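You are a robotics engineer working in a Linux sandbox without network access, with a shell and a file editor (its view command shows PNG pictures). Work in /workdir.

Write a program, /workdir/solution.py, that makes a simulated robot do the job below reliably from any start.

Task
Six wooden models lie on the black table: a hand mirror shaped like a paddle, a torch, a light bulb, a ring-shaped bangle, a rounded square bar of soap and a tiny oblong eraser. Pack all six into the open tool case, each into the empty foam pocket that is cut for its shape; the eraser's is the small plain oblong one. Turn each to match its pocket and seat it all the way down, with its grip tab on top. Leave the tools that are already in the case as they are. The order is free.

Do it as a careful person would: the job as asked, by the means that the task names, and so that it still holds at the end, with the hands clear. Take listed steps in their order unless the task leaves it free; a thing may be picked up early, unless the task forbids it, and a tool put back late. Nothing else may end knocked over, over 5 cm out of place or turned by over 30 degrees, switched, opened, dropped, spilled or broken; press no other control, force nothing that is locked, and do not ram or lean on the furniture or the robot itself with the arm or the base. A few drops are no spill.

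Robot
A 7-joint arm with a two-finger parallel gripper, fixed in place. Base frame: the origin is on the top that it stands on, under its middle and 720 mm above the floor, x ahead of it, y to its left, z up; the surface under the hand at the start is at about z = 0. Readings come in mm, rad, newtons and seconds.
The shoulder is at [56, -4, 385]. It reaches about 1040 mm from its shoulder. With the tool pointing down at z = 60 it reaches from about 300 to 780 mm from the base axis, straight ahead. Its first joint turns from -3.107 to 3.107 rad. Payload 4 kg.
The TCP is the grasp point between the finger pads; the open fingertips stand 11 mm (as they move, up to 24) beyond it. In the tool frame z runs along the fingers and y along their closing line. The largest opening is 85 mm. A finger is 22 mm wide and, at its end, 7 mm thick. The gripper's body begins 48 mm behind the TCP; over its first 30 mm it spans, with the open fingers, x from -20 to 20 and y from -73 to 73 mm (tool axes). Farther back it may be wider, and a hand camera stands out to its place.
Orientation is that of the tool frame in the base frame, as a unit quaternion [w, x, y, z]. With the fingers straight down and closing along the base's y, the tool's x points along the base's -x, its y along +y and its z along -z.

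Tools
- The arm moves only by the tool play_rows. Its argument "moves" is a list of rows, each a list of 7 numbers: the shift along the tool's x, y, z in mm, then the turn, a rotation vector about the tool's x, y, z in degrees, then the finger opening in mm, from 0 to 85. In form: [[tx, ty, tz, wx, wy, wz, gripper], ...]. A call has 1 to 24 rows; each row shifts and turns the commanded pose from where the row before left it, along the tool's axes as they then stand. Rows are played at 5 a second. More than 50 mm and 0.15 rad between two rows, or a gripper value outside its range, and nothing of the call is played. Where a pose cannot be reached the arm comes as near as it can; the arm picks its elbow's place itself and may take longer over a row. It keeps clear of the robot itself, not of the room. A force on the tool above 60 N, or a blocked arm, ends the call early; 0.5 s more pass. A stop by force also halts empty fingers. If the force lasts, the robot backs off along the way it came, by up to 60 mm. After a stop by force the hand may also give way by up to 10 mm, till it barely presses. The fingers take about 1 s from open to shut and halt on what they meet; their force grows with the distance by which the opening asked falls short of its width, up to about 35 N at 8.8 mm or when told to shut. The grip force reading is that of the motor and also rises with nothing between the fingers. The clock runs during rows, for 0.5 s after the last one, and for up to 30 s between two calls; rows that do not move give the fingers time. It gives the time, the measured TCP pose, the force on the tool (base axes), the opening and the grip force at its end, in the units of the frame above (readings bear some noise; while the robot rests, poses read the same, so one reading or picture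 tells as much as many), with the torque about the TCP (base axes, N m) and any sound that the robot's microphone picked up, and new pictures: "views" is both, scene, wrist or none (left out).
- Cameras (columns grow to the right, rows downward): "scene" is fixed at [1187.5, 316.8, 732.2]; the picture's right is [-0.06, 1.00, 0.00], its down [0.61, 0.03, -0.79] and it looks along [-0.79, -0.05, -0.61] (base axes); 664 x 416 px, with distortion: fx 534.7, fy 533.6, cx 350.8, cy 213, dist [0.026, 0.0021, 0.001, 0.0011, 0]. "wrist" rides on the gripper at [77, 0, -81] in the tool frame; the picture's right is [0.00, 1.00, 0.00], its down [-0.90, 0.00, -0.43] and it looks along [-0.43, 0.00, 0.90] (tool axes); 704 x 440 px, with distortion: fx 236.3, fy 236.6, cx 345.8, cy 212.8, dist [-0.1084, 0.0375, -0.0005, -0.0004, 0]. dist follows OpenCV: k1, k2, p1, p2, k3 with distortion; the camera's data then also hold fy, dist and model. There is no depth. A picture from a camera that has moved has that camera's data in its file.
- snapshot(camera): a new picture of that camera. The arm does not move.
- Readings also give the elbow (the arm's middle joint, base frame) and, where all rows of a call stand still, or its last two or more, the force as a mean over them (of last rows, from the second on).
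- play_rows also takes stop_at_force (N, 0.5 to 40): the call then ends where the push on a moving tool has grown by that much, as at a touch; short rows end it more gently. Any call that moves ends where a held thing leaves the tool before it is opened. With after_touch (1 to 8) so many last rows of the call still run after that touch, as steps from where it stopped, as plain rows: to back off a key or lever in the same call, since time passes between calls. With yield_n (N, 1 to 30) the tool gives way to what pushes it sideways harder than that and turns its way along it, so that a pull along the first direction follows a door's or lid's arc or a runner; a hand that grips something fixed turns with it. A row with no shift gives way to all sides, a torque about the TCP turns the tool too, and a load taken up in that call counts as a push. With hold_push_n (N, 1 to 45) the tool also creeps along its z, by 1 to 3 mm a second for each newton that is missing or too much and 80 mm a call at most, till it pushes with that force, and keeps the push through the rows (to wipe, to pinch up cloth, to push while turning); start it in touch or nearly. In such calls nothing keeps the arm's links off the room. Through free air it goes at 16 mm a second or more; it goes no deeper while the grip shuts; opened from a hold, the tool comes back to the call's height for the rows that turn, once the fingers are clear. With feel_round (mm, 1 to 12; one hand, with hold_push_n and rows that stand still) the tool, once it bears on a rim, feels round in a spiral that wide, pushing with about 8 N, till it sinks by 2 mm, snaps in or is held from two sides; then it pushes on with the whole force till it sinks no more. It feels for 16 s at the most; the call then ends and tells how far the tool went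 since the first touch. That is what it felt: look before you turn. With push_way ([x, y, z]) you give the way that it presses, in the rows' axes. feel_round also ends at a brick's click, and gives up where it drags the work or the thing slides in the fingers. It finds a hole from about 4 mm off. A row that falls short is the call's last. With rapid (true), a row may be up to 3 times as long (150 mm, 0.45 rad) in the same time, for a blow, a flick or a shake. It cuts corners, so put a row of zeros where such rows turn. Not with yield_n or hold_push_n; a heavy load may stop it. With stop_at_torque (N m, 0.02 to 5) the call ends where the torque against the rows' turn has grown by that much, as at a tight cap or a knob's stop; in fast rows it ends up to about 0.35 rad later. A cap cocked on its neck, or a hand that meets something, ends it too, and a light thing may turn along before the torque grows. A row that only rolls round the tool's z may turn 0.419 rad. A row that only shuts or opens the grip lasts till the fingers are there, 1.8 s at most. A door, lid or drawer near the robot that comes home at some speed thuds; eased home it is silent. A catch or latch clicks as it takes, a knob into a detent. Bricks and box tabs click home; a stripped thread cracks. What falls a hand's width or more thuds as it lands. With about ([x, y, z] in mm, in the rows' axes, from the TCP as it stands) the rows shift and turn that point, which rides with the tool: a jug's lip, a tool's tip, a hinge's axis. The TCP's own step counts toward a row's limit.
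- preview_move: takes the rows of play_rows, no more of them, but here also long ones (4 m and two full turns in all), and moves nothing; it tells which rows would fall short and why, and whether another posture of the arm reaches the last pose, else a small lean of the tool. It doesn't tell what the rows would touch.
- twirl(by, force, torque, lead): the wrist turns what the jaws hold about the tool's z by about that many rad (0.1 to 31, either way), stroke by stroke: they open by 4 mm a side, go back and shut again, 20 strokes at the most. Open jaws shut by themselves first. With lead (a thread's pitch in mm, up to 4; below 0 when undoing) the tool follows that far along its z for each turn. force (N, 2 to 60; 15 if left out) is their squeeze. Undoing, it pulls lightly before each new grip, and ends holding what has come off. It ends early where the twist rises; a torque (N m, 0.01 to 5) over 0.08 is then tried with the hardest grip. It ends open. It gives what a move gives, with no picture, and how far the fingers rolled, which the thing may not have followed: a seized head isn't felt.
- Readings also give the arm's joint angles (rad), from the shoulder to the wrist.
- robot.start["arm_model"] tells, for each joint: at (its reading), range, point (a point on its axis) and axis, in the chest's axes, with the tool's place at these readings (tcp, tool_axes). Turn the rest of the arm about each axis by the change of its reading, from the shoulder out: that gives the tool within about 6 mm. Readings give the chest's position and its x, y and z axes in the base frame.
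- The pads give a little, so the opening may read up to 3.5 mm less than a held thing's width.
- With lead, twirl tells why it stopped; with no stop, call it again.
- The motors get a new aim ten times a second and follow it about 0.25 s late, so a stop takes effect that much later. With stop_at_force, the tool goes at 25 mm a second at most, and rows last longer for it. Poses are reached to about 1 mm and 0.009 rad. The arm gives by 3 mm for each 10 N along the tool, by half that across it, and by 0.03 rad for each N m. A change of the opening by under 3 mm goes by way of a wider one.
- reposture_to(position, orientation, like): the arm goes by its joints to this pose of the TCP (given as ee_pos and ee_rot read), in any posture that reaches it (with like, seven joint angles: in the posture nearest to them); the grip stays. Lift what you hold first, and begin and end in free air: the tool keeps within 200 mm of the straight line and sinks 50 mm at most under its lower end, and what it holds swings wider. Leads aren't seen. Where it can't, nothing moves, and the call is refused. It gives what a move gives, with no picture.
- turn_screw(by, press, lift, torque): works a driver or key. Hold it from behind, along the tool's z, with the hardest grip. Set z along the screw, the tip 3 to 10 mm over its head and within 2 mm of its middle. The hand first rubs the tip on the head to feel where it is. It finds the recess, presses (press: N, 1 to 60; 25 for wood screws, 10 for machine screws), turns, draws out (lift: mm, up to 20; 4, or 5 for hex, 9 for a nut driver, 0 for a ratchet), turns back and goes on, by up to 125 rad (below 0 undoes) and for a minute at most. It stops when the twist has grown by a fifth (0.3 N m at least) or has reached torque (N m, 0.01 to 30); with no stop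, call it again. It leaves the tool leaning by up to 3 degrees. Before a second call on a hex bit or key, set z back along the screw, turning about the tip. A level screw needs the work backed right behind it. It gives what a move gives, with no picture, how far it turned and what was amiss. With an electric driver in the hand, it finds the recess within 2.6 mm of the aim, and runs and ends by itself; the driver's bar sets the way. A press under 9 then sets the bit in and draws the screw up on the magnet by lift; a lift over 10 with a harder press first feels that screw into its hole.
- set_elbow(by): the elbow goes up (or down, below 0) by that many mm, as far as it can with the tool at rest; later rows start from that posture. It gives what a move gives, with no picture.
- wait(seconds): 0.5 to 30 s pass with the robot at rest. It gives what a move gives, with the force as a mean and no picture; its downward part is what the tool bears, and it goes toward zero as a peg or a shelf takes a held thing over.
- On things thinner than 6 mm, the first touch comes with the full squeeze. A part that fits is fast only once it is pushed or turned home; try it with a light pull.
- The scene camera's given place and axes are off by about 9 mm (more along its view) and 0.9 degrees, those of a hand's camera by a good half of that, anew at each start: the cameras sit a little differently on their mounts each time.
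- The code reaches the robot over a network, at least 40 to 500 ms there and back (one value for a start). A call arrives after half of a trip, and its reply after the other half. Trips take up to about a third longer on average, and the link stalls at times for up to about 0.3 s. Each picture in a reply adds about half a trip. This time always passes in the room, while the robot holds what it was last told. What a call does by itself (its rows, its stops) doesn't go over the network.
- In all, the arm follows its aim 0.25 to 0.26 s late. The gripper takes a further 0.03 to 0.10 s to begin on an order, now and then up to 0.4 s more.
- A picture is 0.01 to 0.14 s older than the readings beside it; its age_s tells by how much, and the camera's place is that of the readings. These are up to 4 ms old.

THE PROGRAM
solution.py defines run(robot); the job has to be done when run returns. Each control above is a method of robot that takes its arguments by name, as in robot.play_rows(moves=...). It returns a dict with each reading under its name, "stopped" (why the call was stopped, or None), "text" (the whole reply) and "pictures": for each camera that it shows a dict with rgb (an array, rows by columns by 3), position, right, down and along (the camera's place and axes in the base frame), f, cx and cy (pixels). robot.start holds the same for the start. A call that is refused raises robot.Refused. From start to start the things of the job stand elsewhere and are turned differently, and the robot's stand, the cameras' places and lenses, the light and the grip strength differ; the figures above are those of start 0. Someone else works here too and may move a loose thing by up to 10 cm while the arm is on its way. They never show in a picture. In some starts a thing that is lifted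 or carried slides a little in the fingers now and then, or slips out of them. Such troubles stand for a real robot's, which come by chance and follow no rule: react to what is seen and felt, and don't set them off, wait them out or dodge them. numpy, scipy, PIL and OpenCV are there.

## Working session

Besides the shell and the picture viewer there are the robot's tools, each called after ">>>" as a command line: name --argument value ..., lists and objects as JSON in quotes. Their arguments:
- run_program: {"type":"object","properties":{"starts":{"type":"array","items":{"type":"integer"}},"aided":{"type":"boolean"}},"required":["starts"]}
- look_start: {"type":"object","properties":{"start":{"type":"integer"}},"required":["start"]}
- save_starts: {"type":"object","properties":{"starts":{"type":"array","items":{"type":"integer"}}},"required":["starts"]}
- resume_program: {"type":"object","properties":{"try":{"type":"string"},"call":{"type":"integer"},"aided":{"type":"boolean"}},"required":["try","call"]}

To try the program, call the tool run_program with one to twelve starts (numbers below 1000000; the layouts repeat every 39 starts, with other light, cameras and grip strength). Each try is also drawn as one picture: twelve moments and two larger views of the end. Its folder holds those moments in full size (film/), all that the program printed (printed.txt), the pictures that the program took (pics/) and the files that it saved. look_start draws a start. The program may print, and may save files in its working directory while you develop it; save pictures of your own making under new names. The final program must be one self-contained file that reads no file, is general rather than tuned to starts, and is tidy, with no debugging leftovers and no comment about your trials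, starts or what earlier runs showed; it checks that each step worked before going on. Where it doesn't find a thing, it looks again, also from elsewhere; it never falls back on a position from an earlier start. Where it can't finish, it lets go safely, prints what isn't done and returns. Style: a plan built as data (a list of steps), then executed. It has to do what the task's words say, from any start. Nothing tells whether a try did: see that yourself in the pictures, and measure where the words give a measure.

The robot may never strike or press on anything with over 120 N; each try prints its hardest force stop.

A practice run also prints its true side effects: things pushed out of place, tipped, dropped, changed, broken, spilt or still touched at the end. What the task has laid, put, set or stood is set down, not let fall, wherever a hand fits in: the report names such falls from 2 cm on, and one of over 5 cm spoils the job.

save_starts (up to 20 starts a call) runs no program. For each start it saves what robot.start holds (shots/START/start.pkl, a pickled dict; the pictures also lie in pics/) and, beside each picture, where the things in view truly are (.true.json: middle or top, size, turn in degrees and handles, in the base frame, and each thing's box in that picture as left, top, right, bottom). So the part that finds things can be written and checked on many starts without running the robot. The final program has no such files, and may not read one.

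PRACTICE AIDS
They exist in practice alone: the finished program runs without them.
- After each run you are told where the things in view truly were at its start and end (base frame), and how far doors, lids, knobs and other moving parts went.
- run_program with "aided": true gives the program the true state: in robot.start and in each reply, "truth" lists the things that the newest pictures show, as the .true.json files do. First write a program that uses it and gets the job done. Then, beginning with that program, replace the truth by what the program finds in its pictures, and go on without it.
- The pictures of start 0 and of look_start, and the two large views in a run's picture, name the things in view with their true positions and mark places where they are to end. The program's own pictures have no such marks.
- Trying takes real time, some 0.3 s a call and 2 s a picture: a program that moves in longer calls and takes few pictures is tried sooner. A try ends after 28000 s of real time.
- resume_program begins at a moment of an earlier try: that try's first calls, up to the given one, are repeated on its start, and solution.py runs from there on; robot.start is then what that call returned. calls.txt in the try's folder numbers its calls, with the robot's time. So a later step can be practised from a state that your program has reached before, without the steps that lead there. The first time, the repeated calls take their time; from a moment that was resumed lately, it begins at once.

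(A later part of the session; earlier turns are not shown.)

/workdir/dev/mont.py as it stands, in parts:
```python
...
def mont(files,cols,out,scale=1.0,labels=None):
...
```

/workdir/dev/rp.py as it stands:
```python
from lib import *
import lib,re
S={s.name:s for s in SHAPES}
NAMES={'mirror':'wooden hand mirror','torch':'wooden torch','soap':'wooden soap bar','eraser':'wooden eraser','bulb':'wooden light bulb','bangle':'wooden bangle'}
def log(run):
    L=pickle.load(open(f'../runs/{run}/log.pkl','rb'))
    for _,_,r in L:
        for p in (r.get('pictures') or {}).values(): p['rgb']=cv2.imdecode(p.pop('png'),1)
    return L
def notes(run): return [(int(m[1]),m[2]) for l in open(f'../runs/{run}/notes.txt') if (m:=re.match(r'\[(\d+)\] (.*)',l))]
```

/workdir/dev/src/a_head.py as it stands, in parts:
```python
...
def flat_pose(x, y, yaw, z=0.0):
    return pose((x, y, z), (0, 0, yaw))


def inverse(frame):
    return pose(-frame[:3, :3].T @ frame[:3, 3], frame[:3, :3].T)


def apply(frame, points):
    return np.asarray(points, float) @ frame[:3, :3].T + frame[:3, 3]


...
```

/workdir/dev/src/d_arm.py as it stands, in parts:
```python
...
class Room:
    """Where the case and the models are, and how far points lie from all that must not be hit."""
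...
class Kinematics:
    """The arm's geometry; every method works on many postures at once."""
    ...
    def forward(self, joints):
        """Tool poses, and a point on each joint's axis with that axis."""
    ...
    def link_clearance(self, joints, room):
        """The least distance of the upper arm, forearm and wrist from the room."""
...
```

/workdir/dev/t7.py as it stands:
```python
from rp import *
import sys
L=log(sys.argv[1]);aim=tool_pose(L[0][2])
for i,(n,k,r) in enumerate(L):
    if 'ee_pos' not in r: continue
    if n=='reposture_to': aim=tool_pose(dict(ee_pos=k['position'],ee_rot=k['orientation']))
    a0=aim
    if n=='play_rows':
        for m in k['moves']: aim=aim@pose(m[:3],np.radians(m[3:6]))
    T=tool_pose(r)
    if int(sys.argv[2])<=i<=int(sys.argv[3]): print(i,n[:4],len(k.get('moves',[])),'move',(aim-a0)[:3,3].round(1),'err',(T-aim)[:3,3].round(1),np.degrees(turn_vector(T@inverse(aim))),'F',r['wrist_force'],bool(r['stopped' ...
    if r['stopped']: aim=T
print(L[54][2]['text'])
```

>>> run_program --starts '[4,5,10,12,9,26]' --aided true

```text
start 4: the program ran to its end; ended at 802 s after 344 calls; force stops 0; side effects: none; picture: runs/006_start4/film.png
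truly, at the start (base frame, mm): wooden hand mirror middle [161.0, 322.0, 18.0], turned -1.0 degrees; mirror pocket top [306.0, 747.0, 189.0], turned -180.0 degrees; wooden bangle middle [474.0, 173.0, 16.0], turned -38.0 degrees; bangle pocket top [314.0, 652.0, 191.0], turned -120.0 degrees; wooden eraser middle [604.0, -46.0, 16.0], turned -176.0 degrees; eraser pocket top [396.0, 697.0, 193.0], turned 90.0 degrees; wooden soap bar middle [350.0, -100.0, 20.0], turned -74.0 degrees; soap pocket top [220.0, 651.0, 185.0], turned 90.0 degrees; wooden light bulb middle [464.0, 326.0, 38.0], turned -176.0 degrees; wooden torch middle [389.0, 32.0, 29.0], turned 6.0 degrees; torch pocket top [158.0, 494.0, 173.0], turned 0.0 degrees; near case latch middle [467.0, 374.0, 168.0], turned to 176.0 degrees (shut 0.0, open 176.0)
truly, at the end (base frame, mm): wooden hand mirror middle [306.0, 748.0, 207.0], turned 180.0 degrees; mirror pocket top [306.0, 747.0, 189.0], turned -180.0 degrees; wooden bangle middle [313.0, 652.0, 207.0], turned -122.0 degrees; bangle pocket top [314.0, 652.0, 191.0], turned -120.0 degrees; wooden eraser middle [396.0, 697.0, 208.0], turned -90.0 degrees; eraser pocket top [396.0, 697.0, 193.0], turned 90.0 degrees; wooden soap bar middle [545.0, 74.0, 18.0], turned 7.0 degrees; soap pocket top [220.0, 651.0, 185.0], turned 90.0 degrees; wooden light bulb middle [227.0, 572.0, 203.0], turned 52.0 degrees; bulb pocket top [229.0, 571.0, 165.0], turned 52.0 degrees; wooden torch middle [159.0, 495.0, 201.0], turned 0.0 degrees; torch pocket top [158.0, 494.0, 173.0], turned 0.0 degrees; near case latch middle [467.0, 374.0, 168.0], turned to 176.0 degrees (shut 0.0, open 176.0); wooden screwdriver middle [424.0, 495.0, 205.0], turned 0.0 degrees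; large wooden spanner middle [412.0, 568.0, 211.0], turned -179.0 degrees; far case latch middle [107.0, 374.0, 168.0], turned to 176.0 degrees (shut 0.0, open 176.0)
truly, parts that move: near case latch turns from 0 (shut) to 176 (open) degrees: 176 at the start, 176 to 176 on the way, 176 at the end; far case latch turns from 0 (shut) to 176 (open) degrees: 176 at the start, 176 to 176 on the way, 176 at the end; far stay arm turns from -4 (shut) to 175 (open) degrees: -0 at the start, -0 to -0 on the way, -0 at the end; near stay arm turns from -4 (shut) to 175 (open) degrees: -0 at the start, -0 to -0 on the way, -0 at the end; red sunglasses right temple turns from 88 (shut) to 0 (open) degrees: 0 at the start, 0 to 0 on the way, 0 at the end
pack the mirror: it slipped out of the fingers
pack the soap: it slipped out of the fingers
pack the soap: no grip on it can be reached
pack the soap: no grip on it can be reached
pack the soap: no grip on it can be reached
pack the soap: no grip on it can be reached
pack the soap: no grip on it can be reached
pack the soap: no grip on it can be reached
pack the soap: no grip on it can be reached
pack the soap: no grip on it can be reached
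pack the soap: no grip on it can be reached
Not packed: soap.

start 5: the program ran to its end; ended at 815 s after 375 calls; force stops 0; side effects: none; picture: runs/006_start5/film.png
truly, at the start (base frame, mm): wooden hand mirror middle [548.0, 227.0, 18.0], turned -125.0 degrees; mirror pocket top [877.0, -179.0, 189.0], turned 45.0 degrees; wooden bangle middle [363.0, -266.0, 16.0], turned -32.0 degrees; bangle pocket top [805.0, -117.0, 191.0], turned 105.0 degrees; wooden eraser middle [429.0, 57.0, 16.0], turned -88.0 degrees; eraser pocket top [778.0, -207.0, 193.0], turned -45.0 degrees; wooden soap bar middle [268.0, 306.0, 20.0], turned 131.0 degrees; soap pocket top [870.0, -50.0, 185.0], turned -45.0 degrees; wooden light bulb middle [302.0, -24.0, 38.0], turned -99.0 degrees; wooden torch middle [371.0, 399.0, 29.0], turned 144.0 degrees; torch pocket top [803.0, 104.0, 173.0], turned -135.0 degrees
truly, at the end (base frame, mm): wooden hand mirror middle [878.0, -179.0, 207.0], turned 45.0 degrees; mirror pocket top [877.0, -179.0, 189.0], turned 45.0 degrees; wooden bangle middle [803.0, -117.0, 207.0], turned 104.0 degrees; bangle pocket top [805.0, -117.0, 191.0], turned 105.0 degrees; wooden eraser middle [778.0, -207.0, 208.0], turned -45.0 degrees; eraser pocket top [778.0, -207.0, 193.0], turned -45.0 degrees; wooden soap bar middle [870.0, -51.0, 204.0], turned 46.0 degrees; soap pocket top [870.0, -50.0, 185.0], turned -45.0 degrees; wooden light bulb middle [809.0, -1.0, 203.0], turned -83.0 degrees; bulb pocket top [807.0, 0.0, 165.0], turned -83.0 degrees; wooden torch middle [805.0, 106.0, 201.0], turned -135.0 degrees; torch pocket top [803.0, 104.0, 173.0], turned -135.0 degrees; wooden screwdriver middle [616.0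, -84.0, 205.0], turned -135.0 degrees; near case latch middle [500.0, -29.0, 168.0], turned to 176.0 degrees (shut 0.0, open 176.0); far case latch middle [755.0, 226.0, 168.0], turned to 176.0 degrees (shut 0.0, open 176.0); large wooden spanner middle [676.0, -128.0, 211.0], turned 46.0 degrees
truly, parts that move: near case latch turns from 0 (shut) to 176 (open) degrees: 176 at the start, 176 to 176 on the way, 176 at the end; far case latch turns from 0 (shut) to 176 (open) degrees: 176 at the start, 176 to 176 on the way, 176 at the end; near stay arm turns from -4 (shut) to 175 (open) degrees: -0 at the start, -0 to -0 on the way, -0 at the end; red sunglasses left temple turns from 88 (shut) to 0 (open) degrees: -0 at the start, -0 to -0 on the way, -0 at the end; red sunglasses right temple turns from 88 (shut) to 0 (open) degrees: 0 at the start, 0 to 0 on the way, 0 at the end; near stay link turns from 0 (shut) to 178 (open) degrees: -0 at the start, -0 to -0 on the way, -0 at the end
pack the eraser: it does not sit steadily in the fingers
All six models are in their pockets.

start 10: the program ran to its end; ended at 910 s after 415 calls; force stops 0; side effects: none; picture: runs/006_start10/film.png
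truly, at the start (base frame, mm): wooden hand mirror middle [603.0, -687.0, 18.0], turned 9.0 degrees; mirror pocket top [53.0, -494.0, 189.0], turned -90.0 degrees; wooden bangle middle [502.0, 80.0, 16.0], turned 159.0 degrees; bangle pocket top [148.0, -486.0, 191.0], turned -30.0 degrees; wooden eraser middle [791.0, -351.0, 16.0], turned -80.0 degrees; eraser pocket top [103.0, -404.0, 193.0], turned 180.0 degrees; wooden soap bar middle [884.0, -303.0, 20.0], turned 30.0 degrees; soap pocket top [149.0, -580.0, 185.0], turned 180.0 degrees; wooden light bulb middle [542.0, -288.0, 38.0], turned -68.0 degrees; bulb pocket top [229.0, -571.0, 165.0], turned 142.0 degrees; wooden torch middle [825.0, -530.0, 29.0], turned 165.0 degrees; torch pocket top [305.0, -642.0, 173.0], turned 90.0 degrees; near case latch middle [426.0, -333.0, 168.0], turned to 176.0 degrees (shut 0.0, open 176.0); wooden screwdriver middle [305.0, -376.0, 205.0], turned 90.0 degrees; large wooden spanner middle [232.0, -388.0, 211.0], turned -89.0 degrees; wooden perfume bottle middle [96.0, -307.0, 209.0], turned 2.0 degrees
truly, at the end (base frame, mm): wooden hand mirror middle [603.0, -687.0, 18.0], turned 9.0 degrees; mirror pocket top [53.0, -494.0, 189.0], turned -90.0 degrees; wooden bangle middle [502.0, 80.0, 16.0], turned 159.0 degrees; bangle pocket top [147.0, -486.0, 191.0], turned -30.0 degrees; wooden eraser middle [791.0, -351.0, 16.0], turned -80.0 degrees; eraser pocket top [103.0, -404.0, 193.0], turned -180.0 degrees; wooden soap bar middle [884.0, -303.0, 20.0], turned 30.0 degrees; soap pocket top [149.0, -580.0, 185.0], turned -180.0 degrees; wooden light bulb middle [236.0, -566.0, 200.0], turned 128.0 degrees; bulb pocket top [229.0, -571.0, 165.0], turned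 142.0 degrees; wooden torch middle [300.0, -646.0, 218.0], turned 86.0 degrees; torch pocket top [305.0, -642.0, 173.0], turned 90.0 degrees; large wooden spanner middle [231.0, -387.0, 211.0], turned -89.0 degrees; wooden screwdriver middle [304.0, -376.0, 205.0], turned 90.0 degrees; wooden perfume bottle middle [96.0, -306.0, 209.0], turned 2.0 degrees; perfume bottle cap middle [59.0, -306.0, 197.0], turned 0.0 degrees
truly, parts that move: near case latch turns from 0 (shut) to 176 (open) degrees: 176 at the start, 176 to 176 on the way, 176 at the end; far case latch turns from 0 (shut) to 176 (open) degrees: 176 at the start, 176 to 176 on the way, 176 at the end; tool case lid turns from 0 (shut) to 94 (open) degrees: 93.9 at the start, 93.9 to 93.9 on the way, 93.9 at the end; far stay arm turns from -4 (shut) to 175 (open) degrees: -0 at the start, -0 to -0 on the way, -0 at the end; far stay link turns from 0 (shut) to 178 (open) degrees: -0 at the start, -0 to -0 on the way, -0 at the end; near stay link turns from 0 (shut) to 178 (open) degrees: -0 at the start, -0 to -0 on the way, -0 at the end
nds no clear way
pack the mirror: the arm finds no clear way
pack the soap: the arm finds no clear way
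pack the soap: the arm finds no clear way
pack the soap: the arm finds no clear way
pack the soap: the arm finds no clear way
pack the soap: the arm finds no clear way
pack the bangle: no grip on it can be reached
pack the bangle: no grip on it can be reached
pack the bangle: no grip on it can be reached
pack the bangle: no grip on it can be reached
pack the bangle: no grip on it can be reached
pack the eraser: the arm finds no clear way
pack the eraser: the arm finds no clear way
pack the eraser: the arm finds no clear way
pack the eraser: the arm finds no clear way
pack the eraser: the arm finds no clear way
pack the bulb: the arm was stopped (the arm was blocked (forearm on something outside); the commanded pose is now the measured one)
pack the bulb: the arm was stopped (the arm was blocked; the commanded pose is now the measured one)
pack the bulb: the arm was stopped (the arm was blocked (forearm on something outside); the commanded pose is now the measured one)
pack the bulb: the arm was stopped (the arm was blocked (forearm on something outside); the commanded pose is now the measured one)
pack the bulb: the arm was stopped (the arm was blocked (forearm on something outside); the commanded pose is now the measured one)
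pack the torch: the arm finds no clear way
pack the torch: the arm finds no clear way
pack the torch: the arm finds no clear way
pack the torch: the arm finds no clear way
pack the torch: the arm finds no clear way
pack the mirror: the arm finds no clear way
pack the mirror: the arm finds no clear way
pack the mirror: the arm finds no clear way
pack the mirror: the arm finds no clear way
pack the mirror: the arm finds no clear way
pack the soap: the arm finds no clear way
pack the soap: the arm finds no clear way
pack the soap: the arm finds no clear way
pack the soap: the arm finds no clear way
pack the soap: the arm finds no clear way
pack the bangle: no grip on it can be reached
pack the bangle: no grip on it can be reached
pack the bangle: no grip on it can be reached
pack the bangle: no grip on it can be reached
pack the bangle: no grip on it can be reached
pack the eraser: the arm finds no clear way
pack the eraser: the arm finds no clear way
pack the eraser: the arm finds no clear way
pack the eraser: the arm finds no clear way
pack the eraser: the arm finds no clear way
Not packed: bulb, torch, mirror, soap, bangle, eraser.

start 12: the program ran to its end; ended at 606 s after 276 calls; force stops 0; side effects: none; picture: runs/006_start12/film.png
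truly, at the start (base frame, mm): wooden hand mirror middle [626.0, 340.0, 18.0], turned 109.0 degrees; mirror pocket top [494.0, -47.0, 189.0], turned 0.0 degrees; wooden bangle middle [269.0, 661.0, 16.0], turned -127.0 degrees; bangle pocket top [486.0, 48.0, 191.0], turned 60.0 degrees; wooden eraser middle [171.0, 796.0, 16.0], turned -157.0 degrees; eraser pocket top [404.0, 3.0, 193.0], turned -90.0 degrees; wooden soap bar middle [388.0, 761.0, 20.0], turned -100.0 degrees; soap pocket top [580.0, 49.0, 185.0], turned -90.0 degrees; wooden light bulb middle [274.0, 543.0, 38.0], turned 100.0 degrees; bulb pocket top [571.0, 129.0, 165.0], turned -128.0 degrees; wooden torch middle [519.0, 632.0, 29.0], turned -55.0 degrees; torch pocket top [642.0, 206.0, 173.0], turned 180.0 degrees; wooden perfume bottle middle [307.0, -4.0, 209.0], turned 92.0 degrees; perfume bottle cap middle [307.0, -41.0, 197.0], turned 90.0 degrees; large wooden spanner middle [388.0, 132.0, 211.0], turned 1.0 degrees; tool case lid middle [513.0, -279.0, 477.0], turned to 93.9 degrees (shut 0.0, open 94.0)
truly, at the end (base frame, mm): wooden hand mirror middle [494.0, -47.0, 207.0], turned 0.0 degrees; mirror pocket top [494.0, -47.0, 189.0], turned 0.0 degrees; wooden bangle middle [486.0, 47.0, 207.0], turned 58.0 degrees; bangle pocket top [486.0, 48.0, 191.0], turned 60.0 degrees; wooden eraser middle [405.0, 3.0, 208.0], turned -90.0 degrees; eraser pocket top [404.0, 3.0, 193.0], turned -90.0 degrees; wooden soap bar middle [581.0, 49.0, 204.0], turned 89.0 degrees; soap pocket top [580.0, 49.0, 185.0], turned -90.0 degrees; wooden light bulb middle [573.0, 128.0, 203.0], turned -128.0 degrees; bulb pocket top [571.0, 129.0, 165.0], turned -128.0 degrees; wooden torch middle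 [642.0, 207.0, 201.0], turned 180.0 degrees; torch pocket top [642.0, 206.0, 173.0], turned 180.0 degrees; wooden screwdriver middle [376.0, 205.0, 205.0], turned 180.0 degrees; large wooden spanner middle [388.0, 132.0, 211.0], turned 1.0 degrees; near case latch middle [333.0, 326.0, 168.0], turned to 176.0 degrees (shut 0.0, open 176.0); far case latch middle [693.0, 326.0, 168.0], turned to 176.0 degrees (shut 0.0, open 176.0)
truly, parts that move: tool case lid turns from 0 (shut) to 94 (open) degrees: 93.9 at the start, 93.9 to 93.9 on the way, 93.9 at the end; near stay link turns from 0 (shut) to 178 (open) degrees: -0 at the start, -0 to -0 on the way, -0 at the end; near stay arm turns from -4 (shut) to 175 (open) degrees: -0 at the start, -0 to -0 on the way, -0 at the end; near case latch turns from 0 (shut) to 176 (open) degrees: 176 at the start, 176 to 176 on the way, 176 at the end; far case latch turns from 0 (shut) to 176 (open) degrees: 176 at the start, 176 to 176 on the way, 176 at the end
All six models are in their pockets.

start 9: the program ran to its end; ended at 657 s after 305 calls; force stops 0; side effects: none; picture: runs/006_start9/film.png
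truly, at the start (base frame, mm): wooden hand mirror middle [475.0, -142.0, 18.0], turned 143.0 degrees; mirror pocket top [494.0, -547.0, 189.0], turned 0.0 degrees; wooden bangle middle [116.0, -292.0, 16.0], turned 92.0 degrees; bangle pocket top [486.0, -452.0, 191.0], turned 60.0 degrees; wooden eraser middle [184.0, 285.0, 16.0], turned 72.0 degrees; eraser pocket top [404.0, -497.0, 193.0], turned -90.0 degrees; wooden soap bar middle [363.0, 182.0, 20.0], turned -37.0 degrees; soap pocket top [580.0, -451.0, 185.0], turned -90.0 degrees; wooden light bulb middle [285.0, -83.0, 38.0], turned 102.0 degrees; wooden torch middle [619.0, 143.0, 29.0], turned 70.0 degrees; torch pocket top [642.0, -294.0, 173.0], turned 180.0 degrees; near case latch middle [333.0, -174.0, 168.0], turned to 176.0 degrees (shut 0.0, open 176.0); wooden screwdriver middle [376.0, -295.0, 205.0], turned 180.0 degrees; large wooden spanner middle [387.0, -368.0, 211.0], turned 1.0 degrees; far case latch middle [693.0, -174.0, 168.0], turned to 176.0 degrees (shut 0.0, open 176.0)
truly, at the end (base frame, mm): wooden hand mirror middle [494.0, -547.0, 207.0], turned 0.0 degrees; mirror pocket top [494.0, -547.0, 189.0], turned 0.0 degrees; wooden bangle middle [486.0, -451.0, 207.0], turned 60.0 degrees; bangle pocket top [486.0, -452.0, 191.0], turned 60.0 degrees; wooden eraser middle [403.0, -497.0, 208.0], turned -90.0 degrees; eraser pocket top [404.0, -497.0, 193.0], turned -90.0 degrees; wooden soap bar middle [581.0, -452.0, 204.0], turned 90.0 degrees; soap pocket top [580.0, -451.0, 185.0], turned -90.0 degrees; wooden light bulb middle [570.0, -372.0, 203.0], turned -128.0 degrees; bulb pocket top [571.0, -371.0, 165.0], turned -128.0 degrees; wooden torch middle [642.0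, -294.0, 201.0], turned -180.0 degrees; torch pocket top [642.0, -294.0, 173.0], turned 180.0 degrees; wooden screwdriver middle [376.0, -295.0, 205.0], turned 180.0 degrees; near case latch middle [333.0, -174.0, 168.0], turned to 176.0 degrees (shut 0.0, open 176.0); far case latch middle [693.0, -174.0, 168.0], turned to 176.0 degrees (shut 0.0, open 176.0); large wooden spanner middle [387.0, -368.0, 211.0], turned 1.0 degrees
truly, parts that move: near case latch turns from 0 (shut) to 176 (open) degrees: 176 at the start, 176 to 176 on the way, 176 at the end; far case latch turns from 0 (shut) to 176 (open) degrees: 176 at the start, 176 to 176 on the way, 176 at the end; red sunglasses left temple turns from 88 (shut) to 0 (open) degrees: -0 at the start, -0 to -0 on the way, -0 at the end; red sunglasses right temple turns from 88 (shut) to 0 (open) degrees: 0 at the start, 0 to 0 on the way, 0 at the end; far stay arm turns from -4 (shut) to 175 (open) degrees: -0 at the start, -0 to -0 on the way, -0 at the end; tool case lid turns from 0 (shut) to 94 (open) degrees: 93.9 at the start, 93.9 to 93.9 on the way, 93.9 at the end; near stay link turns from 0 (shut) to 178 (open) degrees: -0 at the start, -0 to -0 on the way, -0 at the end; near stay arm turns from -4 (shut) to 175 (open) degrees: -0 at the start, -0 to -0 on the way, -0 at the end
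pack the torch: it slipped out of the fingers
All six models are in their pockets.

start 26: the program ran to its end; ended at 764 s after 356 calls; force stops 0; side effects: none; picture: runs/006_start26/film.png
truly, at the start (base frame, mm): wooden hand mirror middle [435.0, -575.0, 18.0], turned 17.0 degrees; mirror pocket top [53.0, -494.0, 189.0], turned -90.0 degrees; wooden bangle middle [626.0, 70.0, 16.0], turned 74.0 degrees; bangle pocket top [148.0, -486.0, 191.0], turned -30.0 degrees; wooden eraser middle [882.0, -180.0, 16.0], turned -103.0 degrees; eraser pocket top [103.0, -404.0, 193.0], turned 180.0 degrees; wooden soap bar middle [774.0, -319.0, 20.0], turned 71.0 degrees; soap pocket top [149.0, -580.0, 185.0], turned 180.0 degrees; wooden light bulb middle [542.0, -278.0, 38.0], turned 28.0 degrees; bulb pocket top [229.0, -571.0, 165.0], turned 142.0 degrees; wooden torch middle [732.0, -519.0, 29.0], turned -167.0 degrees; torch pocket top [305.0, -642.0, 173.0], turned 90.0 degrees; near stay link middle [-66.0, -192.0, 357.0], turned to -0.0 degrees (shut 0.0, open 178.0); near stay arm middle [56.0, -188.0, 262.0], turned to -0.0 degrees (shut -4.0, open 175.0); wooden perfume bottle middle [96.0, -307.0, 209.0], turned 2.0 degrees; perfume bottle cap middle [59.0, -307.0, 197.0], turned 0.0 degrees
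truly, at the end (base frame, mm): wooden hand mirror middle [53.0, -493.0, 207.0], turned -90.0 degrees; mirror pocket top [53.0, -494.0, 189.0], turned -90.0 degrees; wooden bangle middle [149.0, -487.0, 207.0], turned -30.0 degrees; bangle pocket top [148.0, -486.0, 191.0], turned -30.0 degrees; wooden eraser middle [103.0, -404.0, 208.0], turned 1.0 degrees; eraser pocket top [103.0, -404.0, 193.0], turned 180.0 degrees; wooden soap bar middle [149.0, -581.0, 204.0], turned -90.0 degrees; soap pocket top [149.0, -580.0, 185.0], turned 180.0 degrees; wooden light bulb middle [229.0, -573.0, 203.0], turned 142.0 degrees; bulb pocket top [229.0, -571.0, 165.0], turned 142.0 degrees; wooden torch middle [640.0, -86.0, 18.0], turned -81.0 degrees; torch pocket top [305.0, -642.0, 173.0], turned 90.0 degrees; wooden screwdriver middle [305.0, -376.0, 205.0], turned 90.0 degrees; large wooden spanner middle [232.0, -388.0, 211.0], turned -89.0 degrees; near case latch middle [426.0, -333.0, 168.0], turned to 176.0 degrees (shut 0.0, open 176.0); wooden perfume bottle middle [96.0, -307.0, 209.0], turned 2.0 degrees
truly, parts that move: near stay link turns from 0 (shut) to 178 (open) degrees: -0 at the start, -0 to -0 on the way, -0 at the end; near stay arm turns from -4 (shut) to 175 (open) degrees: -0 at the start, -0 to -0 on the way, -0 at the end; near case latch turns from 0 (shut) to 176 (open) degrees: 176 at the start, 176 to 176 on the way, 176 at the end; far case latch turns from 0 (shut) to 176 (open) degrees: 176 at the start, 176 to 176 on the way, 176 at the end
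pack the torch: the fingers shut to 0 mm instead of 7 mm
pack the torch: no grip on it can be reached
pack the torch: no grip on it can be reached
pack the torch: no grip on it can be reached
pack the soap: it does not sit steadily in the fingers
pack the torch: no grip on it can be reached
pack the torch: no grip on it can be reached
pack the torch: no grip on it can be reached
pack the torch: no grip on it can be reached
pack the torch: no grip on it can be reached
Not packed: torch.
```

```bash
cd /workdir; grep -n -E 'SETBACK|REFUSED|QERR|SOUND|stopped' runs/006_start{4,5,9,12,26}/notes.txt | grep -v -E 'touch|no grip' | cut -c6-260; echo; head -42 runs/006_start10/notes.txt | cut -c1-240
```

```text
006_start4/notes.txt:45:[147] stopped play_rows stopped in row 11: the held thing left the tool; the commanded pose is now the measured one F [1.7, 0.5, 0.4] gap 0.0
006_start4/notes.txt:65:[211] SOUND heard: thud
006_start5/notes.txt:3:[24] REFUSED reposture_to it found no way there; nothing moved
006_start5/notes.txt:112:[321] SETBACK align it does not sit steadily in the fingers
006_start5/notes.txt:113:[326] stopped play_rows stopped in row 3: the held thing left the tool; the commanded pose is now the measured one F [-0.2, 0.5, 0.2] gap 0.0
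006_start9/notes.txt:22:[83] SOUND heard: thud
006_start9/notes.txt:23:[83] stopped reposture_to the held thing left the tool; the commanded pose is now the measured one F [0.5, 0.2, -0.5] gap 0.1
006_start12/notes.txt:3:[32] REFUSED reposture_to it found no way there; nothing moved
006_start12/notes.txt:4:[34] REFUSED reposture_to it found no way there; nothing moved
006_start26/notes.txt:32:[97] SETBACK grasp the fingers shut to 0 mm instead of 7 mm
006_start26/notes.txt:80:[205] SETBACK align it does not sit steadily in the fingers
006_start26/notes.txt:120:[320] QERR [0.19, -0.01, 0.18, 0.01, 0.0, -0.0, -0.0]

[1] spot_case  t=0 cpu=1.5 ([-13.7, 22.0, 0.0, 0.1, 0.2, -1.0], 'mount', [0.0, 0.0, 0.0, 0.0, 0.0, 0.0])
[12] measure_case  t=25 cpu=0.9 ([0.4, 0.1, -0.9, -0.1, -0.0, 0.0], 'mount', [-1.2, 2.9, -9.0, -0.2, 0.0, -0.1])
[30] survey_table  t=72 cpu=8.6 []
[30] search bulb t=72 cpu=0.0 
[37] inspect bulb t=96 cpu=2.0 est-true [0.3, -0.2, 0.2] yaw -0.0 tilt 2.4/2 true [542.0, -288.0, 38.0] z [-1.0, 78.0]
[37] choose_grip bulb t=96 cpu=0.4 w=8 lean=-0 twist=0.0 esc=[0.0, 0.0, 45.0] goal=[71.0, 79.0, 165.0] ready=[-0.6, 1.1, 0.0, 1.0, -0.1, 1.3, -0.6] hover=[-1.4, 0.6, -0.0, 1.3, -0.2, 1.1, -2.4]
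[40] approach bulb t=104 cpu=0.2 est-true [0.3, -0.2, 0.1] yaw -0.1 tilt 2.5/2 true [542.0, -288.0, 38.0] z [-1.0, 78.0]
[42] grasp bulb t=109 cpu=0.0 (7.0, 21.6, [-0.1, 0.2, -0.6])
[44] measure_load  t=112 cpu=0.0 ([0.6, 0.1, 4.0, -0.1, -0.6, 0.0], 'est-true [-0.9, 1.0, -1.0] yaw -0.0 tilt 2.7/2 true [542.0, -289.0, 80.0] z [41.0, 120.0]', 7.0, 0.91)
[47] stopped reposture_to the held thing left the tool; the commanded pose is now the measured one F [0.4, 0.3, 0.6] gap 0.0
[47] recover  t=120 cpu=0.0 
[53] search bulb t=132 cpu=1.3 
[61] SETBACK inspect it is no longer where it was
[61] recover  t=150 cpu=0.0 
[67] search bulb t=164 cpu=1.2 
[77] SETBACK inspect it is no longer where it was
[77] recover  t=189 cpu=0.0 
[83] search bulb t=203 cpu=1.2 
[90] SETBACK inspect it is no longer where it was
[90] recover  t=219 cpu=0.0 
[96] search bulb t=232 cpu=1.5 
[104] SETBACK inspect it is no longer where it was
[104] recover  t=251 cpu=0.0 
[104] search torch t=251 cpu=0.0 
[111] inspect torch t=267 cpu=2.4 est-true [-0.4, 0.1, -0.2] yaw 0.3 tilt 0.3/0 true [825.0, -530.0, 29.0] z [0.0, 58.0]
[111] choose_grip torch t=267 cpu=2.4 w=7 lean=50 twist=0.0 esc=[0.0, 0.0, 45.0] goal=[142.0, 156.0, 173.0] ready=[-0.7, 1.4, 0.0, 0.7, 2.3, -0.5, -2.0] hover=[-1.3, 0.6, -0.3, 1.6, -1.7, -0.6, 1.5]
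[118] approach torch t=288 cpu=0.1 est-true [-0.3, 0.0, -0.3] yaw 0.3 tilt 0.3/0 true [825.0, -530.0, 29.0] z [0.0, 58.0]
[120] grasp torch t=293 cpu=0.0 (7.4, 21.7, [-0.6, 0.1, 0.1])
[122] measure_load  t=296 cpu=0.0 ([0.3, -0.1, 3.0, 0.2, -0.5, -0.2], 'est-true [1.8, -0.6, -2.1] yaw 0.6 tilt 0.7/0 true [825.0, -530.0, 73.0] z [44.0, 102.0]', 6.9, 0.94)
[131] measure_load  t=321 cpu=0.5 ([-7.9, 0.1, 1.4, 0.0, 7.8, -0.2], 'est-true [-0.4, 1.1, -5.4] yaw 0.2 tilt 7.9/1 true [306.0, -643.0, 280.0] z [249.0, 312.0]', 6.9, 0.48)
[133] measure_load  t=325 cpu=0.0 ([-7.9, 0.1, -1.6, 0.1, 7.4, -0.2], 'est-true [0.0, 3.2, -3.0] yaw 0.2 tilt 0.2/6 true [306.0, -644.0, 249.0] z [210.0, 289.0]', 6.9, 0.81)
[135] measure_load  t=327 cpu=0.0 ([-7.6, 0.0, -4.1, 0.1, 7.4, -0.2], 'est-true [0.1, 5.3, -1.4] yaw 0.2 tilt 0.3/6 true [306.0, -647.0, 247.0] z [207.0, 286.0]', 6.9, 0.82)
[136] align torch t=329 cpu=0.8 ([1.2, -0.1, -0.5, -0.1, -0.1, -0.0], 0.84)
[137] stopped play_rows touch F [-0.8, 1.4, -1.3] gap 6.9
[137] lower  t=331 cpu=0.0 ([0.8, 0.2, 29.9, 0.2, -0.2, 0.3], [-0.8, 1.4, -1.3])
[139] measure_load  t=333 cpu=0.0 ([-7.0, 0.1, -6.0, 0.1, 7.7, -0.2], 'est-true [0.3, 5.7, 0.7] yaw 0.2 tilt 0.5/6 true [305.0, -648.0, 251.0] z [212.0, 290.0]', 6.9, 0.79)
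[141] measure_load  t=336 cpu=0.0 ([-6.6, 0.1, -7.4, -0.0, 6.7, -0.1], 'est-true [0.0, 6.6, 1.8] yaw 0.6 tilt 0.9/6 true [305.0, -649.0, 244.0] z [204.0, 283.0]', 6.9, 0.83)
[142] align torch t=337 cpu=0.2 ([1.2, -0.3, -0.6, -0.1, -0.1, -0.0], 0.84)
[143] stopped play_rows touch F [0.2, 1.3, -0.5] gap 6.9
[143] lower  t=338 cpu=0.0 ([0.9, -0.7, 41.7, -0.2, 0.1, -0.3], [0.2, 1.3, -0.5])
[145] measure_load  t=340 cpu=0.0 ([-7.9, 0.1, -11.8, 0.0, 0.5, -0.2], 'est-true [0.3, 13.1, 5.8] yaw -0.3 tilt 5.9/5 true [305.0, -650.0, 247.0] z [209.0, 285.0]', 6.9, 0.83)
[147] measure_load  t=343 cpu=0.0 ([-8.1, 0.1, -14.6, 0.0, 0.5, -0.1], 'est-true [-0.3, 16.1, 6.1] yaw 0.0 tilt 0.3/1 true [305.0, -659.0, 238.0] z [208.0, 269.0]', 6.9, 0.85)
```

```bash
cd /workdir; sed -n 43,75p runs/006_start10/notes.txt | grep -v measure_load | cut -c1-200; echo; sed -n 16,36p runs/006_start26/notes.txt | cut -c1-220; echo; sed -n 72,82p runs/006_start26/notes.txt | cut -c1-220; echo; sed -n 104,114p runs/006_start5/notes.txt | cut -c1-220; echo; sed -n '40,48p;60,69p' runs/006_start4/notes.txt | cut -c1-220; sed -n 19,27p runs/006_start9/notes.txt | cut -c1-220
cd dev; cat > sh.py <<'EOF'
from rp import *
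import sys
ims=[];labs=[];C={}
for a in sys.argv[3:]:
    run,idx=a.split(':');L=C.get(run) or C.setdefault(run,log(run))
    for i in map(int,idx.split(',')): ims.append(L[i][2]['pictures']['wrist']['rgb'][:380,100:600,::-1]);labs.append(f'{run[4:]}:{i}')
mont(ims,int(sys.argv[1]),'m1.png',float(sys.argv[2]),labs)
EOF
python sh.py 3 1.2 006_start10:53,61,122,131,135 006_start26:205 006_start5:321 006_start26:92,94 2>&1 | tail -1
```

```text
[148] align torch t=344 cpu=0.2 ([1.3, -0.4, -0.7, -0.1, -0.1, -0.0], 0.86)
[150] stopped play_rows touch F [0.0, 1.1, 0.9] gap 6.9
[150] lower  t=348 cpu=0.0 ([-3.4, -0.1, 33.5, -0.0, 0.6, 0.1], [0.0, 1.1, 0.9])
[155] align torch t=354 cpu=0.2 ([1.4, -0.3, -0.7, -0.1, -0.1, -0.0], 0.88)
[157] stopped play_rows touch F [-0.1, 0.0, -0.1] gap 6.9
[157] lower  t=357 cpu=0.0 ([0.9, 0.5, 37.7, 0.1, -0.2, 0.0], [-0.1, 0.0, -0.1])
[162] align torch t=362 cpu=0.2 ([1.3, -0.3, -0.8, -0.1, -0.2, -0.1], 0.83)
[164] stopped play_rows touch F [-1.3, 1.2, -0.4] gap 7.0
[164] lower  t=365 cpu=0.0 ([-0.2, -0.5, 40.4, -0.0, -0.1, 0.3], [-1.3, 1.2, -0.4])
[169] align torch t=370 cpu=0.1 ([1.5, -0.4, -0.7, -0.1, -0.2, -0.0], 0.83)
[171] stopped play_rows touch F [0.4, 1.5, 0.5] gap 6.8
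[171] lower  t=373 cpu=0.0 ([0.5, 0.7, 40.2, 0.0, -0.1, -0.4], [0.4, 1.5, 0.5])
[181] stopped play_rows touch F [0.6, -0.2, 2.2] gap 6.8
[183] recover  t=405 cpu=0.3 
[183] search torch t=405 cpu=0.0 
[190] inspect torch t=419 cpu=2.2 est-true [0.1, 0.2, -0.1] yaw 0.4 tilt 0.6/0 true [825.0, -531.0, 29.0] z [0.0, 58.0]
[190] choose_grip torch t=419 cpu=1.6 w=7 lean=50 twist=0.0 esc=[0.0, 0.0, 45.0] goal=[142.0, 156.0, 173.0] ready=[-0.7, 1.4, 0.0, 0.7, 2.3, -0.5, -2.0] hover=[-1.3, 0.6, -0.3, 1.6, -1.7, -0.6, 1.5]
[194] approach torch t=428 cpu=0.1 est-true [0.2, 0.2, -0.2] yaw 0.4 tilt 0.7/0 true [825.0, -531.0, 29.0] z [0.0, 58.0]
[196] grasp torch t=433 cpu=0.0 (7.5, 21.8, [0.6, -0.1, -0.3])
[214] align torch t=470 cpu=0.3 ([1.4, -0.4, -1.0, -0.1, -0.2, 0.0], 0.86)
[215] stopped play_rows touch F [-0.2, -2.2, -0.6] gap 6.8
[215] lower  t=472 cpu=0.0 ([-1.8, -0.6, 33.1, -0.3, 0.1, -0.0], [-0.2, -2.2, -0.6])

[57] search torch t=125 cpu=0.0 
[64] inspect torch t=139 cpu=2.3 est-true [0.1, 0.6, -0.2] yaw 0.6 tilt 0.1/0 true [732.0, -519.0, 29.0] z [0.0, 58.0]
[64] choose_grip torch t=139 cpu=0.8 w=7 lean=40 twist=0.3 esc=[0.0, 0.0, 45.0] goal=[-378.0, 440.0, 0.0] ready=[-0.8, 1.3, -0.0, 0.8, -0.7, 0.7, 1.2] hover=[-0.5, 1.1, 0.0, 1.2, -0.6, 1.2, 2.4]
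[68] approach torch t=149 cpu=0.1 est-true [0.3, 0.2, -1.0] yaw 0.5 tilt 0.2/0 true [732.0, -519.0, 29.0] z [0.0, 58.0]
[70] grasp torch t=154 cpu=0.0 (6.6, 20.5, [0.0, 0.4, -0.1])
[72] measure_load  t=157 cpu=0.0 ([0.4, 0.5, 1.6, -0.2, -0.3, -0.3], 'est-true [1.1, -0.8, -2.1] yaw 0.4 tilt 0.3/0 true [731.0, -514.0, 75.0] z [45.0, 104.0]', 6.6, 0.98)
[76] measure_load  t=164 cpu=0.0 ([0.4, 0.4, 1.4, -0.2, -0.9, -0.1], 'est-true [0.7, 1.0, -1.3] yaw 0.5 tilt 0.8/1 true [587.0, -119.0, 75.0] z [46.0, 105.0]', 6.6, 0.98)
[78] measure_load  t=167 cpu=0.0 ([0.7, 0.4, 1.9, -0.2, -1.1, -0.1], 'est-true [0.2, 1.3, -1.3] yaw 0.5 tilt 0.1/1 true [587.0, -120.0, 37.0] z [6.0, 68.0]', 6.6, 0.98)
[79] align torch t=168 cpu=0.1 ([0.3, 0.2, -0.6, 0.0, 0.1, 0.4], 0.98)
[81] stopped play_rows touch F [0.9, -0.1, 0.3] gap 6.6
[81] lower  t=173 cpu=0.0 ([-0.4, 0.8, -2.3, -0.1, -0.4, 0.1], [0.9, -0.1, 0.3])
[83] confirm torch t=176 cpu=0.0 ('est-true [0.9, 1.6, -10.0] yaw 0.5 tilt 0.4/1 true [587.0, -120.0, 37.0] z [6.0, 68.0]', 'seat', [-0.4, 0.8, -2.3, -0.1, -0.4, 0.1], 0.98)
[83] search torch t=176 cpu=0.0 
[90] inspect torch t=189 cpu=2.3 est-true [-0.4, 0.2, -0.1] yaw 0.1 tilt 0.7/0 true [587.0, -120.0, 29.0] z [0.0, 58.0]
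[90] choose_grip torch t=189 cpu=0.4 w=7 lean=15 twist=0.0 esc=[0.0, 0.0, 45.0] goal=[142.0, 156.0, 173.0] ready=[-0.3, 0.9, -0.0, 1.4, -0.2, 0.9, 2.1] hover=[-1.2, 0.9, -0.0, 0.8, 0.1, 1.3, -0.4]
[94] approach torch t=198 cpu=0.1 est-true [-0.3, 0.4, -0.3] yaw 0.1 tilt 1.2/0 true [587.0, -120.0, 29.0] z [0.0, 58.0]
[97] SETBACK grasp the fingers shut to 0 mm instead of 7 mm
[97] recover  t=204 cpu=0.0 
[97] search torch t=204 cpu=0.0 
[104] inspect torch t=217 cpu=2.3 est-true [0.3, 1.0, 1.4] yaw 0.7 tilt 111.6/117 true [640.0, -86.0, 18.0] z [-27.0, 64.0]
[104] SETBACK choose_grip no grip on it can be reached

[186] choose_grip soap t=399 cpu=0.4 w=35 lean=15 twist=0.0 esc=[0.0, 0.0, 45.0] goal=[80.0, -1.0, 185.0] ready=[-0.4, 1.2, -0.0, 0.8, -0.0, 0.9, 0.1] hover=[-1.3, 0.8, -0.0, 1.0, 0.3, 1.4, -1.9]
[190] approach soap t=407 cpu=0.1 est-true [-0.2, -0.2, -0.7] yaw 0.6 tilt 0.1/0 true [774.0, -319.0, 20.0] z [0.0, 39.0]
[192] grasp soap t=411 cpu=0.0 (35.9, 20.9, [-0.2, -0.7, 0.1])
[194] measure_load  t=414 cpu=0.0 ([2.3, 0.4, 3.8, -0.1, -7.3, -0.1], 'est-true [0.9, -1.1, -2.9] yaw 0.6 tilt 7.4/0 true [774.0, -318.0, 64.0] z [45.0, 84.0]', 35.9, 0.75)
[198] measure_load  t=423 cpu=0.0 ([-0.0, 0.4, 0.3, -0.1, 0.9, -0.3], 'est-true [0.0, 0.1, -0.1] yaw -0.0 tilt 0.9/0 true [149.0, -579.0, 273.0] z [254.0, 293.0]', 35.9, 0.74)
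[200] measure_load  t=426 cpu=0.0 ([1.9, 0.4, 1.3, -0.1, -3.7, -0.2], 'est-true [-1.1, 0.9, -0.8] yaw 0.3 tilt 4.8/1 true [149.0, -580.0, 235.0] z [215.0, 255.0]', 35.9, 0.82)
[202] measure_load  t=429 cpu=0.0 ([0.5, 0.3, -0.6, -0.1, 0.6, -0.3], 'est-true [-0.1, 0.5, 0.7] yaw 0.4 tilt 4.3/4 true [150.0, -580.0, 235.0] z [214.0, 257.0]', 35.9, 0.84)
[204] measure_load  t=431 cpu=0.0 ([1.9, 0.4, 1.3, -0.3, -3.8, -0.3], 'est-true [-1.0, 0.4, -0.9] yaw 0.4 tilt 4.5/1 true [150.0, -579.0, 233.0] z [213.0, 253.0]', 35.9, 0.81)
[205] SETBACK align it does not sit steadily in the fingers
[211] stopped play_rows touch F [-0.8, 0.2, 1.2] gap 35.9
[213] recover  t=453 cpu=0.2 

[303] choose_grip eraser t=672 cpu=1.8 w=22 lean=-20 twist=0.0 esc=[0.0, 0.0, 45.0] goal=[-96.0, -47.0, 193.0] ready=[0.5, 0.8, 0.0, 2.0, 0.6, 0.6, 0.6] hover=[-0.2, 0.9, -0.0, 0.8, 0.2, 1.1, 2.5]
[306] approach eraser t=678 cpu=0.1 est-true [0.1, 0.0, -1.0] yaw 1.5 tilt 0.1/0 true [429.0, 57.0, 16.0] z [0.0, 31.0]
[308] grasp eraser t=684 cpu=0.0 (22.1, 38.7, [-0.3, 0.7, 0.6])
[310] measure_load  t=686 cpu=0.0 ([-0.4, 0.2, 0.9, -0.1, -3.1, 0.5], 'est-true [0.3, -1.4, -1.3] yaw 1.2 tilt 3.5/0 true [428.0, 56.0, 60.0] z [44.0, 75.0]', 22.1, 0.79)
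[314] measure_load  t=696 cpu=0.5 ([11.8, -0.1, 4.4, -0.1, -24.7, 0.1], 'est-true [-3.3, 2.9, 1.2] yaw 0.0 tilt 25.0/0 true [779.0, -207.0, 261.0] z [245.0, 276.0]', 22.1, 0.66)
[316] measure_load  t=700 cpu=0.0 ([12.5, 0.0, 2.9, -0.1, -24.6, -0.2], 'est-true [-3.2, 3.2, 3.5] yaw 0.1 tilt 13.6/11 true [779.0, -208.0, 244.0] z [225.0, 263.0]', 22.1, 0.75)
[318] measure_load  t=702 cpu=0.0 ([12.6, 0.0, 2.7, -0.1, -24.7, -0.5], 'est-true [-3.0, 3.2, 3.6] yaw 0.4 tilt 13.8/11 true [779.0, -209.0, 242.0] z [223.0, 261.0]', 22.1, 0.76)
[320] measure_load  t=703 cpu=0.0 ([12.6, 0.0, 2.8, -0.1, -24.9, -0.7], 'est-true [-3.6, 2.8, 3.8] yaw 1.1 tilt 13.8/11 true [780.0, -208.0, 242.0] z [223.0, 261.0]', 22.1, 0.74)
[321] SETBACK align it does not sit steadily in the fingers
[326] stopped play_rows stopped in row 3: the held thing left the tool; the commanded pose is now the measured one F [-0.2, 0.5, 0.2] gap 0.0
[328] recover  t=721 cpu=0.2 

[126] search mirror t=280 cpu=0.0 
[135] inspect mirror t=303 cpu=2.6 est-true [0.1, 0.1, -0.1] yaw -0.1 tilt 0.1/0 true [161.0, 322.0, 18.0] z [0.0, 36.0]
[135] choose_grip mirror t=303 cpu=4.5 w=7 lean=40 twist=0.6 esc=[-0.0, -80.0, 45.0] goal=[-517.0, 502.0, 0.0] ready=[0.5, 0.9, 0.0, 2.0, 2.2, -0.8, -0.2] hover=[0.5, 1.2, -0.0, 1.2, 1.1, 0.7, -1.9]
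[143] approach mirror t=327 cpu=0.6 est-true [0.2, 0.2, -0.4] yaw -0.1 tilt 0.3/0 true [161.0, 322.0, 18.0] z [0.0, 36.0]
[145] grasp mirror t=332 cpu=0.0 (6.7, 37.6, [-1.5, 0.1, 3.7])
[147] stopped play_rows stopped in row 11: the held thing left the tool; the commanded pose is now the measured one F [1.7, 0.5, 0.4] gap 0.0
[147] recover  t=337 cpu=0.0 
[155] search mirror t=354 cpu=2.9 
[164] inspect mirror t=376 cpu=2.4 est-true [0.5, -0.1, -0.2] yaw -0.4 tilt 0.0/0 true [164.0, 274.0, 18.0] z [0.0, 36.0]
[201] inspect soap t=461 cpu=2.1 est-true [-0.1, 0.4, -1.0] yaw -0.1 tilt 0.1/0 true [350.0, -100.0, 20.0] z [0.0, 39.0]
[201] choose_grip soap t=461 cpu=4.6 w=7 lean=-15 twist=0.0 esc=[0.0, 0.0, 45.0] goal=[80.0, -1.0, 185.0] ready=[-0.6, 0.7, 0.0, 2.1, -0.4, 0.5, -0.4] hover=[1.5, 0.9, 0.0, 0.7, 0.3, 1.5, 1.7]
[206] approach soap t=479 cpu=0.2 est-true [-0.1, 0.3, -1.3] yaw 0.0 tilt 0.1/0 true [350.0, -100.0, 20.0] z [0.0, 39.0]
[208] grasp soap t=484 cpu=0.0 (6.6, 37.3, [-0.7, -0.1, -0.2])
[210] measure_load  t=487 cpu=0.5 ([-0.7, 0.2, 2.8, 0.3, 0.5, 0.1], 'est-true [-0.3, 1.6, -3.4] yaw -0.2 tilt 0.8/0 true [349.0, -99.0, 65.0] z [45.0, 84.0]', 6.6, 0.66)
[211] SOUND heard: thud
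[211] recover  t=490 cpu=0.0 
[217] search soap t=501 cpu=2.4 
[225] inspect soap t=522 cpu=1.8 est-true [0.3, 1.6, 0.8] yaw 0.5 tilt 143.5/143 true [545.0, 74.0, 18.0] z [-17.0, 52.0]
[225] SETBACK choose_grip no grip on it can be reached
[77] approach torch t=177 cpu=0.2 est-true [0.6, 0.1, -0.9] yaw -0.2 tilt 0.3/0 true [619.0, 143.0, 29.0] z [0.0, 58.0]
[79] grasp torch t=182 cpu=0.0 (7.0, 33.5, [0.8, -0.5, -1.0])
[81] measure_load  t=184 cpu=0.0 ([1.0, -0.1, 2.4, 0.3, 0.7, 0.0], 'est-true [-0.2, -1.0, -2.4] yaw 0.0 tilt 1.0/1 true [619.0, 144.0, 74.0] z [45.0, 103.0]', 7.0, 0.8)
[83] SOUND heard: thud
[83] stopped reposture_to the held thing left the tool; the commanded pose is now the measured one F [0.5, 0.2, -0.5] gap 0.1
[83] recover  t=190 cpu=0.0 
[89] search torch t=200 cpu=2.4 
[95] inspect torch t=214 cpu=2.7 est-true [0.1, -0.9, -0.2] yaw -0.1 tilt 0.3/0 true [682.0, 33.0, 29.0] z [0.0, 58.0]
[95] choose_grip torch t=214 cpu=0.3 w=7 lean=10 twist=0.0 esc=[0.0, 0.0, 45.0] goal=[142.0, 156.0, 173.0] ready=[0.1, 1.0, -0.0, 1.2, 0.1, 0.9, -1.5] hover=[-0.5, 0.9, -0.0, 0.8, -0.1, 1.4, 0.5]
KeyError: 'wrist'
```

```bash
cd /workdir/dev; export OMP_NUM_THREADS=1 OPENBLAS_NUM_THREADS=1; python sh.py 4 0.98 006_start10:53,61,122,131 006_start26:204,94,104 006_start5:314; python t7.py 006_start26 93 98 | head -6; grep -n -B6 -m1 blocked ../runs/006_start10/notes.txt | cut -c1-200; python - <<'EOF'
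from rp import *
L=log('006_start10')
for i,(n,k,r) in enumerate(L):
    if r.get('stopped') and 'blocked' in r['stopped']:
        for j in range(i-3,i+1): print(j,L[j][0],L[j][2]['joint angles'],L[j][2]['ee_pos'],L[j][2]['elbow'])
        K=Kinematics(L[0][2]);q=np.array([r['joint angles']]);room=Room(flat_pose(150,-500,-np.pi/2));print(K.link_clearance(q,room),apply(inverse(room.case),K.forward(q)[1][0,3:]))
        break
print([x for x in L[61][2]['truth'] if 'bulb' in x['name']])
for run in ('006_start5','006_start12'):
  L=log(run)
  for i,(n,k,r) in enumerate(L):
    if 'refused' in r: print(run,i,np.array(L[i-1][2]['joint angles']),np.array(k['like']),np.array(k['position']),np.array(L[i+1][2]['joint angles']))
EOF
```

```text
93 repo 0 move [0. 0. 0.] err [ 0.1 -0.3 -0.3] [-0.35 -0.03  0.17] F [0.2, 0.3, 0.8] False
94 play 1 move [0. 0. 0.] err [ 0.1  0.2 -0.3] [-0.36 -0.05  0.33] F [-0.8, 0.4, -0.2] False
95 play 13 move [  0.2  10.9 -54.1] err [ 0.6  0.4 -0.2] [-0.14  0.24 -0.06] F [0.0, -0.1, 0.4] False
96 play 2 move [0. 0. 0.] err [ 0.6  0.4 -0.2] [-0.14  0.24 -0.06] F [0.0, -0.2, 0.2] False
97 play 2 move [0. 0. 0.] err [ 0.6  0.4 -0.2] [-0.14  0.24 -0.06] F [0.3, -0.6, 1.5] False
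98 play 2 move [0. 0. 0.] err [ 0.6  0.4 -0.2] [-0.14  0.24 -0.06] F [-0.4, 0.7, 1.0] False
171-[303] SETBACK inspect the arm finds no clear way
172-[303] recover  t=648 cpu=0.0 
173-[303] search eraser t=648 cpu=0.0 
174-[303] SETBACK inspect the arm finds no clear way
175-[303] recover  t=648 cpu=0.0 
176-[310] review  t=671 cpu=0.3 
177:[319] stopped reposture_to the arm was blocked (forearm on something outside); the commanded pose is now the measured one F [0.1, -0.3, -0.7] gap 84.7
316 reposture_to [-1.255, 0.351, -0.002, 1.196, 0.091, 1.55, 2.039] [182.6, -457.6, 479.7] [99.1, -141.9, 780.5]
317 play_rows [-1.253, 0.353, -0.002, 1.196, 0.091, 1.55, 2.039] [182.9, -457.7, 479.5] [99.1, -141.9, 780.5]
318 reposture_to [-1.466, 0.302, 0.222, 1.405, -0.279, 1.492, 1.382] [104.6, -429.9, 443.3] [70.7, -125.7, 785.8]
319 reposture_to [-1.616, 0.26, 0.342, 1.587, -0.569, 1.426, 0.791] [77.6, -422.1, 435.5] [48.6, -111.0, 791.6]
[-38.87] [[-390.03 -100.64  790.96]
 [-202.2  -173.2   736.65]
 [-107.81 -212.87  709.38]
 [ -91.48 -136.6   561.26]]
[{'name': 'wooden light bulb', 'centre': [236.0, -566.0, 199.0], 'size': [88.0, 56.0, 77.0], 'yaw': 128.0, 'tilt': 39, 'foot_top_z': [149.0, 250.0]}, {'name': 'bulb pocket', 'top': [229.0, -571.0, 165.0], 'size': [96.0, 62.0], 'yaw': 142.0}]
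006_start5 24 [ 1.12  0.41  0.13  1.85  0.    1.32 -2.64] [ 1.7   0.27  0.    2.06  0.32  1.23 -2.65] [120.31 232.34 301.31] [ 1.44  0.29 -0.33  2.05  0.38  1.26 -2.76]
006_start12 32 [ 1.6   0.51 -0.26  1.43  0.34  1.27  0.18] [ 1.59  0.36 -0.28  1.64  0.25  1.18  0.88] [  5.4  427.81 347.17] [ 1.48  0.38 -0.44  1.64  0.32  1.19  0.82]
006_start12 34 [ 1.48  0.38 -0.44  1.64  0.32  1.19  0.82] [ 1.55  0.22 -0.35  1.84  0.2   1.1   1.55] [ -9.42 361.24 344.92] [ 1.33  0.26 -0.64  1.83  0.28  1.11  1.46]
```

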